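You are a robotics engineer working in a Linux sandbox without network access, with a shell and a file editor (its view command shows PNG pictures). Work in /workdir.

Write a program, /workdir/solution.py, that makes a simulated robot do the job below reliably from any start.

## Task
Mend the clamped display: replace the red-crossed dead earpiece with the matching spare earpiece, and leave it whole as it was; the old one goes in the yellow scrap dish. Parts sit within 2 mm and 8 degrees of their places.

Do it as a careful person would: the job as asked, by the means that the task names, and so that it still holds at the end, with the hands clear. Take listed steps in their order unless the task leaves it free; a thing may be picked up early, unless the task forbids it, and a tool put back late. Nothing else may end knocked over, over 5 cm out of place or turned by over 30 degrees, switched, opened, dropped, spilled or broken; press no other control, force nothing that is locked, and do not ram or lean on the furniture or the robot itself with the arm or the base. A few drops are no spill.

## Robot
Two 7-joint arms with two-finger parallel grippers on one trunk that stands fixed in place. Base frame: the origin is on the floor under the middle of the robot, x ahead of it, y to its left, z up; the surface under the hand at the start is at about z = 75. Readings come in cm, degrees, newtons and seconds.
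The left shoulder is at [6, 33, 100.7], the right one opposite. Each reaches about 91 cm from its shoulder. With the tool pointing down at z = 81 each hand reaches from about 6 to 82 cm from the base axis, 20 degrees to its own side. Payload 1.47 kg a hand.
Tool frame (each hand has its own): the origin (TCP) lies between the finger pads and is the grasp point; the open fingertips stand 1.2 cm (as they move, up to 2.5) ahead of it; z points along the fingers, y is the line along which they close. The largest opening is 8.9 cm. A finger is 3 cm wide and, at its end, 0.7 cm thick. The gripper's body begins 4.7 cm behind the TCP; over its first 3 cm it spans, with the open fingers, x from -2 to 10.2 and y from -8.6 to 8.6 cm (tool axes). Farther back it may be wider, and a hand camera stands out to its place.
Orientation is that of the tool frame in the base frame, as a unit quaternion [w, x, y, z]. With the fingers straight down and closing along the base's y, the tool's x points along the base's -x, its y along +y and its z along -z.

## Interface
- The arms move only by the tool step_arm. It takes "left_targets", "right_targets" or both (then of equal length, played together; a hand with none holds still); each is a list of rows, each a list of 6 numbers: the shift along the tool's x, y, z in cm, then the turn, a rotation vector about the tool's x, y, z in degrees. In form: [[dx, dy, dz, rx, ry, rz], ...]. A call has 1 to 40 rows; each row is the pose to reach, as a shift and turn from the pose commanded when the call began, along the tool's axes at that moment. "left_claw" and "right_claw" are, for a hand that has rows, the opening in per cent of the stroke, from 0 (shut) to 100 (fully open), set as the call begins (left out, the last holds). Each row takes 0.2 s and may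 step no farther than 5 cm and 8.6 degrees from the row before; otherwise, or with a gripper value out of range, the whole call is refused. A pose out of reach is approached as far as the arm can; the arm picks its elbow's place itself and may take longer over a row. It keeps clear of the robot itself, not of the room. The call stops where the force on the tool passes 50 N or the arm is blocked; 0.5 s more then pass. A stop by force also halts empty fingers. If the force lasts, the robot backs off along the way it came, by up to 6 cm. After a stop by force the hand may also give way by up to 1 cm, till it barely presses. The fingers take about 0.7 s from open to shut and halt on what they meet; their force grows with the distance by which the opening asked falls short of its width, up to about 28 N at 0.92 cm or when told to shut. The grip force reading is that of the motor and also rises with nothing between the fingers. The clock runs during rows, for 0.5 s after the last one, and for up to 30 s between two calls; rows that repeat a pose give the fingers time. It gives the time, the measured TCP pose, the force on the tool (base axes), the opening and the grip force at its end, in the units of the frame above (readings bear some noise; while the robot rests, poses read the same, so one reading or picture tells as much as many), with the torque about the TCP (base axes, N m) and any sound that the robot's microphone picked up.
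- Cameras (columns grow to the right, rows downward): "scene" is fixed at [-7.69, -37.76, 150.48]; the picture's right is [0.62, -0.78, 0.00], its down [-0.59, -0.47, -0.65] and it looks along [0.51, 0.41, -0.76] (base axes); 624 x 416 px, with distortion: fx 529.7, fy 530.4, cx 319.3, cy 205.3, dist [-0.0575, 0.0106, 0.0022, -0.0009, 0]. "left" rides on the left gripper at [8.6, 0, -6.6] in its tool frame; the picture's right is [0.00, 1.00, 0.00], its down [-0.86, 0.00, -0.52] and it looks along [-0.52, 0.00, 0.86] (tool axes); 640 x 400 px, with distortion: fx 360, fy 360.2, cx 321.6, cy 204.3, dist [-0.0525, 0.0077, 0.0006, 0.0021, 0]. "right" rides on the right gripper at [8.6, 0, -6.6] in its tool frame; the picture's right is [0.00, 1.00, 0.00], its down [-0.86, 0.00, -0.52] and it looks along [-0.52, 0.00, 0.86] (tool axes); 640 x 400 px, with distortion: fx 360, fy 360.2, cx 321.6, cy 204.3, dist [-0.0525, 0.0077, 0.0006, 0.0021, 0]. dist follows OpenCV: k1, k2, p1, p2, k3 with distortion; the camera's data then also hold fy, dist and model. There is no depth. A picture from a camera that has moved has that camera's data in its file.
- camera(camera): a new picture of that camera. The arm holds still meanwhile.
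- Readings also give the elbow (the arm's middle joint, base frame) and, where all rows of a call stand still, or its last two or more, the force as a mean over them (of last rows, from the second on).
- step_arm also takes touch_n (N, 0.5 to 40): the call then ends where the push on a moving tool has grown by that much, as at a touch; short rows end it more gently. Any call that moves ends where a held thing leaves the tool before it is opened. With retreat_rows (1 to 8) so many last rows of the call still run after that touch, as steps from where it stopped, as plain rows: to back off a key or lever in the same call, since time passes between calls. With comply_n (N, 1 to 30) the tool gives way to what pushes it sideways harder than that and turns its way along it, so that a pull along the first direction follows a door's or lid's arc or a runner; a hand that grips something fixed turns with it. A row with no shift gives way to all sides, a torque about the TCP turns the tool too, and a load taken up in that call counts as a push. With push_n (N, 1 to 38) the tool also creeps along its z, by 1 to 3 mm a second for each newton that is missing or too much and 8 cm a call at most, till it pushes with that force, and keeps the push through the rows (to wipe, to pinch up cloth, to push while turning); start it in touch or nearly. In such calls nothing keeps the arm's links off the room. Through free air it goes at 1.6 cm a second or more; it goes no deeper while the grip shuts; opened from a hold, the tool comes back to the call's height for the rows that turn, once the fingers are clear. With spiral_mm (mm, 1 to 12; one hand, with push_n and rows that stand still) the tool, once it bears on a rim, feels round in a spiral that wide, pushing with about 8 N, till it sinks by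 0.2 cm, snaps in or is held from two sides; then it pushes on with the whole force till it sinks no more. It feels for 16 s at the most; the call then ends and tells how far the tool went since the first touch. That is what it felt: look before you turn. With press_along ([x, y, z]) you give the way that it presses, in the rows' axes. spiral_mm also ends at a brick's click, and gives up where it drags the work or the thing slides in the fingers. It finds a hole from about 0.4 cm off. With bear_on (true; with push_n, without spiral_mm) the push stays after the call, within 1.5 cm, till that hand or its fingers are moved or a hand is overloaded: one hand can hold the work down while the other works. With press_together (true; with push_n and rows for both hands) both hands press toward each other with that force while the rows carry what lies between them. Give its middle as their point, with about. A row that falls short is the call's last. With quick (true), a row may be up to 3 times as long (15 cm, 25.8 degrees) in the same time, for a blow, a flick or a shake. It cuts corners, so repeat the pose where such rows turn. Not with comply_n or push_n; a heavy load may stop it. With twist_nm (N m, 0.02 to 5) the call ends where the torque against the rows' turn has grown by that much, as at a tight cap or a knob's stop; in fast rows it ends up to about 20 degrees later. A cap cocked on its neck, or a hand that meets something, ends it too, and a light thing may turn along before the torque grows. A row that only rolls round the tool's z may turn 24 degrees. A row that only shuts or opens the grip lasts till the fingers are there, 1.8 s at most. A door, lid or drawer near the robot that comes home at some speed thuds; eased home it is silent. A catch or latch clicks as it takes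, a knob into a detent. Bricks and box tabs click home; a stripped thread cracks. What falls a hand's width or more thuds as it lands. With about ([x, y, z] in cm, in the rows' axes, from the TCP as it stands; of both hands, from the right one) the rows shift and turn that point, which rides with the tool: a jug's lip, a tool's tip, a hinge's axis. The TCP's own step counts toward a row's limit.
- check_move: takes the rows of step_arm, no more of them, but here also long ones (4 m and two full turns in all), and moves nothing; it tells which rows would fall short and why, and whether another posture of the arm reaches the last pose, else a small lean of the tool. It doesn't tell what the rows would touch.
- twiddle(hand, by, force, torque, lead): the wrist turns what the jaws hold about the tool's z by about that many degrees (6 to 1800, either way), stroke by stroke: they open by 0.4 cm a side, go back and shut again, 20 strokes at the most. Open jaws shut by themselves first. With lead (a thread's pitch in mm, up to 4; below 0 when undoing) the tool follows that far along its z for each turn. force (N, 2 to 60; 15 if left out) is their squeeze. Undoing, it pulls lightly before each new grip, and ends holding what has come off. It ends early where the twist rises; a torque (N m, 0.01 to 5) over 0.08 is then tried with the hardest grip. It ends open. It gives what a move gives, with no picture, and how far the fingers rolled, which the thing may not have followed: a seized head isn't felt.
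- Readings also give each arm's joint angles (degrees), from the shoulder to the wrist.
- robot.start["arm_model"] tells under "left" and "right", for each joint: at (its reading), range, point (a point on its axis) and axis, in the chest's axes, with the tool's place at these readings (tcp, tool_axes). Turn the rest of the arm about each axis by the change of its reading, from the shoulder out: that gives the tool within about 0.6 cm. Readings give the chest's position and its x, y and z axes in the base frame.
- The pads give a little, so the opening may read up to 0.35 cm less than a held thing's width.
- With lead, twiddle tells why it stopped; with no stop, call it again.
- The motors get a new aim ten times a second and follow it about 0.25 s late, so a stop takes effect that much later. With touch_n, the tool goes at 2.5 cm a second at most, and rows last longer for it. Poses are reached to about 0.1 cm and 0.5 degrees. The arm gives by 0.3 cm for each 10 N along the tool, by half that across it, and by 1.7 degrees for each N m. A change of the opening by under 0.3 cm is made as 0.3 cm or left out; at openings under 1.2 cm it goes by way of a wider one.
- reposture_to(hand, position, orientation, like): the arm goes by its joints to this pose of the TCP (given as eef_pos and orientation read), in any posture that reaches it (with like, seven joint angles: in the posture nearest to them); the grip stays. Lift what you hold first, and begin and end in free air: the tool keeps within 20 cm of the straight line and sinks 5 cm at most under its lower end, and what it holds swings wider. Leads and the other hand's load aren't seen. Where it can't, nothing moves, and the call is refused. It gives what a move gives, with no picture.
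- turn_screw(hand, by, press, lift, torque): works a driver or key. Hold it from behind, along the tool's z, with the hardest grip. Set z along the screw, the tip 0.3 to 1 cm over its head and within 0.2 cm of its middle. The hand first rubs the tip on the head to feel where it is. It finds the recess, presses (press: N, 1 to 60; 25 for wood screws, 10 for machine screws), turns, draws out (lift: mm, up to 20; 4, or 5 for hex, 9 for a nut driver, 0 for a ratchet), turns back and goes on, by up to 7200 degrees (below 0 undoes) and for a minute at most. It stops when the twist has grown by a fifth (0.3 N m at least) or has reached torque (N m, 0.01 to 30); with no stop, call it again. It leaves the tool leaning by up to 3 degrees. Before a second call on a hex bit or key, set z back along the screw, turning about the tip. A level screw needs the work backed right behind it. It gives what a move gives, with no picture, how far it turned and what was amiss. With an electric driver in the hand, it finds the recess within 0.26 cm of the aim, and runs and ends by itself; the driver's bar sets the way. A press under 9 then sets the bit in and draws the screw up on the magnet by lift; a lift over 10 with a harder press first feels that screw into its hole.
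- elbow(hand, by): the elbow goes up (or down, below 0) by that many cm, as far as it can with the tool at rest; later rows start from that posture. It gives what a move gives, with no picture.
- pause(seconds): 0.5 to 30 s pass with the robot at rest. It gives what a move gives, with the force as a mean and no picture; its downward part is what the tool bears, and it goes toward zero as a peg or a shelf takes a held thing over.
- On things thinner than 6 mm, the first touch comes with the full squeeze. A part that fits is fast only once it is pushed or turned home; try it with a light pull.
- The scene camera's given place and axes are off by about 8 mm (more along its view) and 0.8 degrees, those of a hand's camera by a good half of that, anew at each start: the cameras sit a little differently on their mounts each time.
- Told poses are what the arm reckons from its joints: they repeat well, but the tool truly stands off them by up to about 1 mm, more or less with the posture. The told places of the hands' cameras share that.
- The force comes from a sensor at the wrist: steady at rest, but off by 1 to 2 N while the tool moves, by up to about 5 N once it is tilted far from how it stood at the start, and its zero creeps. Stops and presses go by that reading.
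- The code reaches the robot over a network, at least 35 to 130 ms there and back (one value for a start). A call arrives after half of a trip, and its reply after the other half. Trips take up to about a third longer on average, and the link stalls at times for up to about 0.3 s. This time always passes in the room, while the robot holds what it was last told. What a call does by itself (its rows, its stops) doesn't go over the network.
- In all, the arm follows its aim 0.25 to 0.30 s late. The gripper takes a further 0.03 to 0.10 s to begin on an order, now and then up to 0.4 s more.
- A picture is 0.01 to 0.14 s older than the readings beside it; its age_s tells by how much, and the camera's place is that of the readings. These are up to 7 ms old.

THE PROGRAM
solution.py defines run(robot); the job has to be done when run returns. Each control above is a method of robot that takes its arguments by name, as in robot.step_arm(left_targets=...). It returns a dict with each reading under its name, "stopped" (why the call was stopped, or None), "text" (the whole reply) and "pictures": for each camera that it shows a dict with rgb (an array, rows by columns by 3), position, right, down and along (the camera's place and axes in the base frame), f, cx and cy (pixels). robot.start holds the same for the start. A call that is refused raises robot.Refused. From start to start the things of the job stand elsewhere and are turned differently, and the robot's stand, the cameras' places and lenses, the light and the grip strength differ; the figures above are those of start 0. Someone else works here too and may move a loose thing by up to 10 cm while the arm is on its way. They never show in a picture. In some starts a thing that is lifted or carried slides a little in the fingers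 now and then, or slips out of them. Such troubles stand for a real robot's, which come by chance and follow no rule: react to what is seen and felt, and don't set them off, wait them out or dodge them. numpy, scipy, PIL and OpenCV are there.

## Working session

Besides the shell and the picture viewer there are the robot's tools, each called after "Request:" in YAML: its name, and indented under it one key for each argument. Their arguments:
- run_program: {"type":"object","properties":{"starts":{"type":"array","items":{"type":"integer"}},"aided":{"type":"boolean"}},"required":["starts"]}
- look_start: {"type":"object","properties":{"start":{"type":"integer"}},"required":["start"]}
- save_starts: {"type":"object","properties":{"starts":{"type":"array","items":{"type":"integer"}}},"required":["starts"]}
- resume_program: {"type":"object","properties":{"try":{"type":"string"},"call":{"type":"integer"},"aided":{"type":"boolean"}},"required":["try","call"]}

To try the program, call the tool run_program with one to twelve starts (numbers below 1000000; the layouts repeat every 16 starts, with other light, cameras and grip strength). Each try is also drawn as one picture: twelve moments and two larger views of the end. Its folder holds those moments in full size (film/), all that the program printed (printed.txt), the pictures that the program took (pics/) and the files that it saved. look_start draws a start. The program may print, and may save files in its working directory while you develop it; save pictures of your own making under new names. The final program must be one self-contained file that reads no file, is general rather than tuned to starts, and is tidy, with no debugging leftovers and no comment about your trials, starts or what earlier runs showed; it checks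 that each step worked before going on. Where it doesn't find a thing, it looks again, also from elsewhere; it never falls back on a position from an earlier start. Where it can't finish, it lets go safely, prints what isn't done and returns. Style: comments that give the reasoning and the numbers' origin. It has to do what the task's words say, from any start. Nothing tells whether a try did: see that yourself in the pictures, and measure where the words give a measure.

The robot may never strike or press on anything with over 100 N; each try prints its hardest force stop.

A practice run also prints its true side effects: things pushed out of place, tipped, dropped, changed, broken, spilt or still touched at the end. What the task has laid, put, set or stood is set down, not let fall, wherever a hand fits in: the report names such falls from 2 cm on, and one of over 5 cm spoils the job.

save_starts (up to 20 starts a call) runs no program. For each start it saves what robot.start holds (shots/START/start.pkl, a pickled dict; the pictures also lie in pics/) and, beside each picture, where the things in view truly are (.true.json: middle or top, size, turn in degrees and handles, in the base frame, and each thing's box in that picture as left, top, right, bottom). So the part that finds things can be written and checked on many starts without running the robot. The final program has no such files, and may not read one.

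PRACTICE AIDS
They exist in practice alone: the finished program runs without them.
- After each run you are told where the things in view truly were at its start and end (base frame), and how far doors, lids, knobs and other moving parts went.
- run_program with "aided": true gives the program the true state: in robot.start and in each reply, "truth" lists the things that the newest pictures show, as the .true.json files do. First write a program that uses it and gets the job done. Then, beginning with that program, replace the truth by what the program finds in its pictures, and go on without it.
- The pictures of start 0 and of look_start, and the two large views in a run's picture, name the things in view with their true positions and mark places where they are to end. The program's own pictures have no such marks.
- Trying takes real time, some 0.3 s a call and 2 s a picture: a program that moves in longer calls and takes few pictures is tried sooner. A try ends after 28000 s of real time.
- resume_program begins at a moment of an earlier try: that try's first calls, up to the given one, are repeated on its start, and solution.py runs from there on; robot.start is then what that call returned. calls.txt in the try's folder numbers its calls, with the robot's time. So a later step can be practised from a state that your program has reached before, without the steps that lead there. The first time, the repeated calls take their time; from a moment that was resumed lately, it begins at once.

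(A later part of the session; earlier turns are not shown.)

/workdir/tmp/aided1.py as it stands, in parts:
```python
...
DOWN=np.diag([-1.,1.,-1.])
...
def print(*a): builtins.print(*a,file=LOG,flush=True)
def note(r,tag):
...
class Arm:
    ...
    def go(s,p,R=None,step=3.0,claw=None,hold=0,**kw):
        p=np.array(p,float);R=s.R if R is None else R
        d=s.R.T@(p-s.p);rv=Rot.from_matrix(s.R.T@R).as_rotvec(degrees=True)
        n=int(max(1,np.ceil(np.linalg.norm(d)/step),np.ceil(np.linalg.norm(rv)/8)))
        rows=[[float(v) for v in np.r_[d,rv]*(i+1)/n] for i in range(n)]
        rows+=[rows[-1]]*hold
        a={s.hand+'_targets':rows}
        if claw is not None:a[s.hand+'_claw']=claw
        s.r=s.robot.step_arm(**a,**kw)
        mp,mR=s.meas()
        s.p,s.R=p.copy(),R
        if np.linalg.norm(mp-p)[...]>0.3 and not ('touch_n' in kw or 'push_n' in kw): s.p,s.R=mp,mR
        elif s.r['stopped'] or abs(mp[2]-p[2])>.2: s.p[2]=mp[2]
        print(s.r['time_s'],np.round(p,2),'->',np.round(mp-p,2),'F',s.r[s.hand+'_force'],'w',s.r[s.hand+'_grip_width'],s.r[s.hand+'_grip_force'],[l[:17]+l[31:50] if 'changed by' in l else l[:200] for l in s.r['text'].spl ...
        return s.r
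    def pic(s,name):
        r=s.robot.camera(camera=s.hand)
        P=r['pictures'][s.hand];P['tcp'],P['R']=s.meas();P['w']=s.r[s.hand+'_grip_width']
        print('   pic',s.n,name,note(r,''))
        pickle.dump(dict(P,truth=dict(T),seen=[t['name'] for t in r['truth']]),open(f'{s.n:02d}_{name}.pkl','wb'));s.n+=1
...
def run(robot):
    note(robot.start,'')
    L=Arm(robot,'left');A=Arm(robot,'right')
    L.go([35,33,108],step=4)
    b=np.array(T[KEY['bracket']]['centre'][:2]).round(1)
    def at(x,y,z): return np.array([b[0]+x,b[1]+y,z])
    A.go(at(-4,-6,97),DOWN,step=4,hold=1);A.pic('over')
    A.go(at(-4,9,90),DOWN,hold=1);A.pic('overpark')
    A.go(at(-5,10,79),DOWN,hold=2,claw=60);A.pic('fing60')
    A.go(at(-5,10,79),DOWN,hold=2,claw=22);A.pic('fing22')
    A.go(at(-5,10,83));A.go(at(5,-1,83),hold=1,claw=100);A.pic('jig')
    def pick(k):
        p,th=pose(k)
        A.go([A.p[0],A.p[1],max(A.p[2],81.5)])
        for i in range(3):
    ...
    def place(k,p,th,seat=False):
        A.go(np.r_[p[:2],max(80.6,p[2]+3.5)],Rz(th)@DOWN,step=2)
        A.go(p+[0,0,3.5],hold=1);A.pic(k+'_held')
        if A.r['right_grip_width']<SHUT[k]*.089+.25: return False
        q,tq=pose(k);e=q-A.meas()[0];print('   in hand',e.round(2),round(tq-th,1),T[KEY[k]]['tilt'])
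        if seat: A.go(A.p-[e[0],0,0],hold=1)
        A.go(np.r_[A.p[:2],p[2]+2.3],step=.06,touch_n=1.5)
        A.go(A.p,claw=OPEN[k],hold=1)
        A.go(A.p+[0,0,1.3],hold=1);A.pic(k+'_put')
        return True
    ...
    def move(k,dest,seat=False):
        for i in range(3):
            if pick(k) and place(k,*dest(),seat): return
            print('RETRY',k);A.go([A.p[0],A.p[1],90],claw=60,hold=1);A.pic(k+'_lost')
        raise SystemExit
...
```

Request:
run_program:
  starts: [11]
  aided: true

```text
start 11: the program ran to its end; ended at 35 s after 15 calls; force stops 0; side effects: none; picture: runs/012_start11/film.png
truly, at the start (base frame, cm): matching spare earpiece middle [52.2, -2.9, 76.2], turned -92.0 degrees; selfie camera middle [62.4, -3.0, 77.0], turned -90.0 degrees; earpiece bracket middle [63.2, -3.0, 77.1], turned -90.0 degrees; red-crossed dead earpiece middle [64.4, -4.0, 76.9], turned -90.0 degrees; yellow scrap dish top [54.2, -21.6, 75.4], turned -76.0 degrees; yellow scrap dish middle [54.2, -21.6, 75.8], turned -76.0 degrees; curing button middle [77.0, -29.0, 81.3], slid to -0.0 (shut 0.0, open 0.2); new screen middle [43.7, -60.7, 75.1], turned 180.0 degrees; broad spare earpiece middle [52.3, 2.8, 76.2], turned -92.0 degrees; yellow microfibre cloth middle [79.8, -41.2, 75.1], its own corners [[71.6, -33.3, 75.1], [71.9, -49.0, 75.1], [87.6, -48.9, 75.1], [87.3, -33.2, 75.1]], 100% lying open; glue pot lid middle [73.8, -15.3, 76.6], turned -90.0 degrees; curing drawer middle [80.4, -25.5, 76.5], slid to 0.0 (shut 0.0, open 15.0); narrow spare earpiece middle [52.1, -8.0, 76.2], turned -92.0 degrees; ultraviolet glue pot middle [73.8, -15.3, 75.9], turned -90.0 degrees; curing box middle [83.5, -25.5, 78.1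], turned -90.0 degrees; red spares mat middle [52.0, -4.7, 75.5], turned -92.0 degrees
truly, at the end (base frame, cm): matching spare earpiece middle [52.2, -2.9, 76.2], turned -92.0 degrees; earpiece bracket middle [63.2, -3.0, 77.1], turned -90.0 degrees; red-crossed dead earpiece middle [64.4, -4.0, 76.9], turned -90.0 degrees; yellow scrap dish top [54.2, -21.6, 75.4], turned -76.0 degrees; broad spare earpiece middle [52.3, 2.8, 76.2], turned -92.0 degrees; red spares mat middle [52.0, -4.7, 75.5], turned -92.0 degrees; narrow spare earpiece middle [52.1, -8.0, 76.2], turned -92.0 degrees; glue brush middle [72.0, 8.8, 75.4], turned -90.0 degrees; yellow scrap dish middle [54.2, -21.6, 75.8], turned -76.0 degrees; test button middle [74.5, 17.5, 77.3], slid to -0.0 (shut 0.0, open 0.2); logic board middle [73.5, -1.0, 75.1], turned -86.0 degrees; logic board middle [73.5, -8.5, 75.1], turned -95.0 degrees; speaker tester middle [77.5, 20.5, 76.3], turned -90.0 degrees; charging pad middle [79.5, 8.2, 75.5], turned -90.0 degrees; heat dial middle [75.3, 31.4, 77.9], turned to 0.0 degrees (shut 0.0, open 180.0); glue pot lid middle [73.8, -15.3, 76.6], turned -90.0 degrees
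truly, parts that move: curing button slides from 0 (shut) to 2 (open) mm: -0 at the start, -0 to -0 on the way, -0 at the end; curing drawer slides from 0 (shut) to 150 (open) mm: 0 at the start, 0 to 0 on the way, 0 at the end; cleaner lid turns from 0 (shut) to 105 (open) degrees: -0 at the start, -0 to -0 on the way, -0 at the end; test button slides from 0 (shut) to 2 (open) mm: -0 at the start, -0 to -0 on the way, -0 at the end; heat dial turns from 0 (shut) to 180 (open) degrees: 0 at the start, 0 to 0 on the way, 0 at the end
 None ['stopped', 'text', 'time_s', 'chest position', 'chest axes', 'truth', 'pictures']
time_s: 16.1
left_eef_pos: [34.97, 33.0, 107.95]
left_orientation: [0.0, 0.0, 1.0, 0.0]
left_force: [-0.1, -0.2, 0.2]
left_ft_torque: [0.02, 0.0, 0.0]
left_grip_width: 8.87
left_grip_force: 0.1
left_joint angles: [33.3, -40.8, -22.1, 130.3, -14.3, 88.5, -163.5]
left_elbow: [-5.88, 43.09, 126.09]
right_eef_pos: [50.02, -14.96, 97.0]
right_orientation: [0.0, -0.001, 1.0, 0.001]
right_force: [0.0, 0.1, 0.3]
right_ft_torque: [-0.02, 0.0, 0.0]
right_grip_width: 8.87
right_grip_force: 0.1
right_joint angles: [24.0, 1.1, -1.8, 115.2, 0.1, 63.6, -157.9]
right_elbow: [11.4, -30.8, 129.91]
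chest position: [0.02, -0.02, 100.7]
chest axes: [[1.0, 0.0, 0.0], [0.0, 1.0, 0.0], [0.0, 0.0, 1.0]]
[59, 6, 90] [59.1, 5.93, 90.07] [33.5, 41.7, 4.3, 68.4, -3.0, 70.0, -142.2] [25.3, -19.8, 119.1] None ['stopped', 'text', 'time_s', 'chest position', 'chest axes', 'truth', 'pictures']
[59, 8, 79] [59.01, 7.92, 78.91] [35.9, 51.5, 2.9, 69.9, -2.7, 58.8, -140.9] [27.09, -17.4, 114.79] None ['stopped', 'text', 'time_s', 'chest position', 'chest axes', 'truth', 'pictures']
[68, -4, 83] [68.04, -4.06, 83.01] [23.2, 52.5, 3.1, 61.2, -2.6, 66.5, -153.8] [30.2, -22.32, 114.4] None ['stopped', 'text', 'time_s', 'chest position', 'chest axes', 'truth', 'pictures']
[62, 8, 79] [62.0, 7.96, 78.94] [33.7, 58.3, 4.7, 57.8, -4.5, 64.3, -141.8] [28.81, -17.31, 111.59] None ['stopped', 'text', 'time_s', 'chest position', 'chest axes', 'truth', 'pictures']
[55, -30, 82] [54.99, -30.08, 82.11] [0.6, 15.9, 2.9, 122.8, -1.4, 41.3, -175.4] [19.12, -32.61, 127.42] None ['stopped', 'text', 'time_s', 'chest position', 'chest axes', 'truth', 'pictures']
[43, -42, 82] [42.97, -42.0, 82.1] [-110.4, 16.8, 95.1, 145.4, -27.3, 39.2, -173.4] [8.09, -42.3, 128.91] None ['stopped', 'text', 'time_s', 'chest position', 'chest axes', 'truth', 'pictures']
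[30, -30, 82] [29.94, -30.03, 81.99] [-133.7, 42.5, 131.5, 170.4, -42.2, 49.4, -142.9] [-3.11, -48.21, 124.6] None ['stopped', 'text', 'time_s', 'chest position', 'chest axes', 'truth', 'pictures']
[28, 8, 82] [27.97, 8.01, 81.92] [-86.4, -14.5, 147.9, 128.2, 11.8, 40.3, -126.7] [8.09, -21.19, 127.98] None ['stopped', 'text', 'time_s', 'chest position', 'chest axes', 'truth', 'pictures']
[40, 10, 82] [40.04, 9.98, 81.94] [-100.6, -29.2, 149.1, 108.0, 19.6, 48.3, -141.5] [11.99, -15.61, 124.1] None ['stopped', 'text', 'time_s', 'chest position', 'chest axes', 'truth', 'pictures']
```

```bash
cd /workdir; grep -v "^left\|^chest" runs/012_start11/printed.txt | cut -c1-420 | head -24
```

```text
[35, 33, 108] [34.97, 33.07, 107.95] [33.2, -40.9, -22.2, 130.3, -14.3, 88.5, -163.5] [-5.91, 43.19, 125.99] None ['stopped', 'text', 'time_s', 'chest position', 'chest axes', 'truth', 'pictures']
[59, -9, 97] [59.01, -8.98, 97.0] [-103.8, -51.4, 97.9, 84.6, 50.7, 87.2, 175.4] [16.59, -11.61, 118.39] None ['stopped', 'text', 'time_s', 'chest position', 'chest axes', 'truth', 'pictures']
right hand would fall short: row 1 (row 1: joint 7 at its end (1 is at the shoulder); short by 9.0 cm and 0.0 degrees; another posture of the arm reaches the last pose)
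[59, 6, 90] [58.98, -2.23, 93.9] [-107.6, -85.4, 67.1, 76.3, 90.9, 113.4, 175.1] [19.41, -6.8, 105.1] None ['stopped', 'text', 'time_s', 'chest position', 'chest axes', 'truth', 'pictures']
time_s: 6.7
right_eef_pos: [58.98, -2.23, 93.9]
right_orientation: [0.0, -0.002, 1.0, 0.001]
right_force: [-0.1, 0.2, 0.2]
right_ft_torque: [-0.03, -0.02, 0.0]
right_grip_width: 8.87
right_grip_force: 0.1
right_joint angles: [-107.6, -85.4, 67.1, 76.3, 90.9, 113.4, 175.1]
right_elbow: [19.41, -6.8, 105.1]
right hand out of reach, approached as far as the arm can: row 3 (row 3: joint 7 at its end (1 is at the shoulder); short by 0.7 cm and 0.0 degrees)
right joints allow a turn about the tool's z of: [0.0, -350.0]
[50, -15, 97] [49.97, -14.84, 96.89] [-96.4, -89.2, 59.3, 108.1, 78.7, 118.7, 152.1] [13.8, -4.39, 103.8] None ['stopped', 'text', 'time_s', 'chest position', 'chest axes', 'truth', 'pictures']
time_s: 16.1
right_eef_pos: [50.02, -14.96, 97.0]
right_orientation: [0.0, -0.001, 1.0, 0.001]
right_force: [0.0, 0.1, 0.3]
right_ft_torque: [-0.02, 0.0, 0.0]
right_grip_width: 8.87
right_grip_force: 0.1
right_joint angles: [24.0, 1.1, -1.8, 115.2, 0.1, 63.6, -157.9]
```

```bash
cd /workdir; python - <<'E'
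s=open('tmp/aided1.py').read()
s=s.replace("A.go(at(-4,-6,97),DOWN,step=4,hold=1);A.pic('over')","""A.r=robot.reposture_to(hand='right',position=[48,-15,103],orientation=[0,0,1,0],like=[24,1,-2,115,0,64,-158]);A.p,A.R=np.array([48,-15,103.]),DOWN
    print(A.r['time_s'],A.r['right_joint angles'],A.r['right_eef_pos']);A.pic('high')
    A.go(at(-4,-6,97),DOWN,step=4,hold=1);A.pic('over')""")
s=s.replace("""step=2)
        A.go(p+[0,0,3.5],hold=1)""","""step=2)
        if A.r['stopped']: A.pic(k+'_slipped');return False
        A.go(p+[0,0,3.5],hold=1)""")
s=s.replace("A.go([A.p[0],A.p[1],90],claw=60,hold=1)","A.go([A.p[0],A.p[1],85],claw=60,hold=1)")
s=s.replace("if not l.startswith(('left','right','time','chest','truth'))]","if not l.startswith(('left_','right_','time','chest','truth'))]")
s=s.replace("n=int(max(1,np.ceil(np.linalg.norm(d)/step),np.ceil(np.linalg.norm(rv)/8)))","n=int(min(40-hold,max(1,np.ceil(np.linalg.norm(d)/step),np.ceil(np.linalg.norm(rv)/8))))")
s=s.replace("print('   pic',s.n,name,note(r,''))","print('   pic',s.n,name,note(r,''),s.r['right_joint angles'])")
open('tmp/aided1.py','w').write(s);open('solution.py','w').write(s)
E
```

```text
(no output)
```

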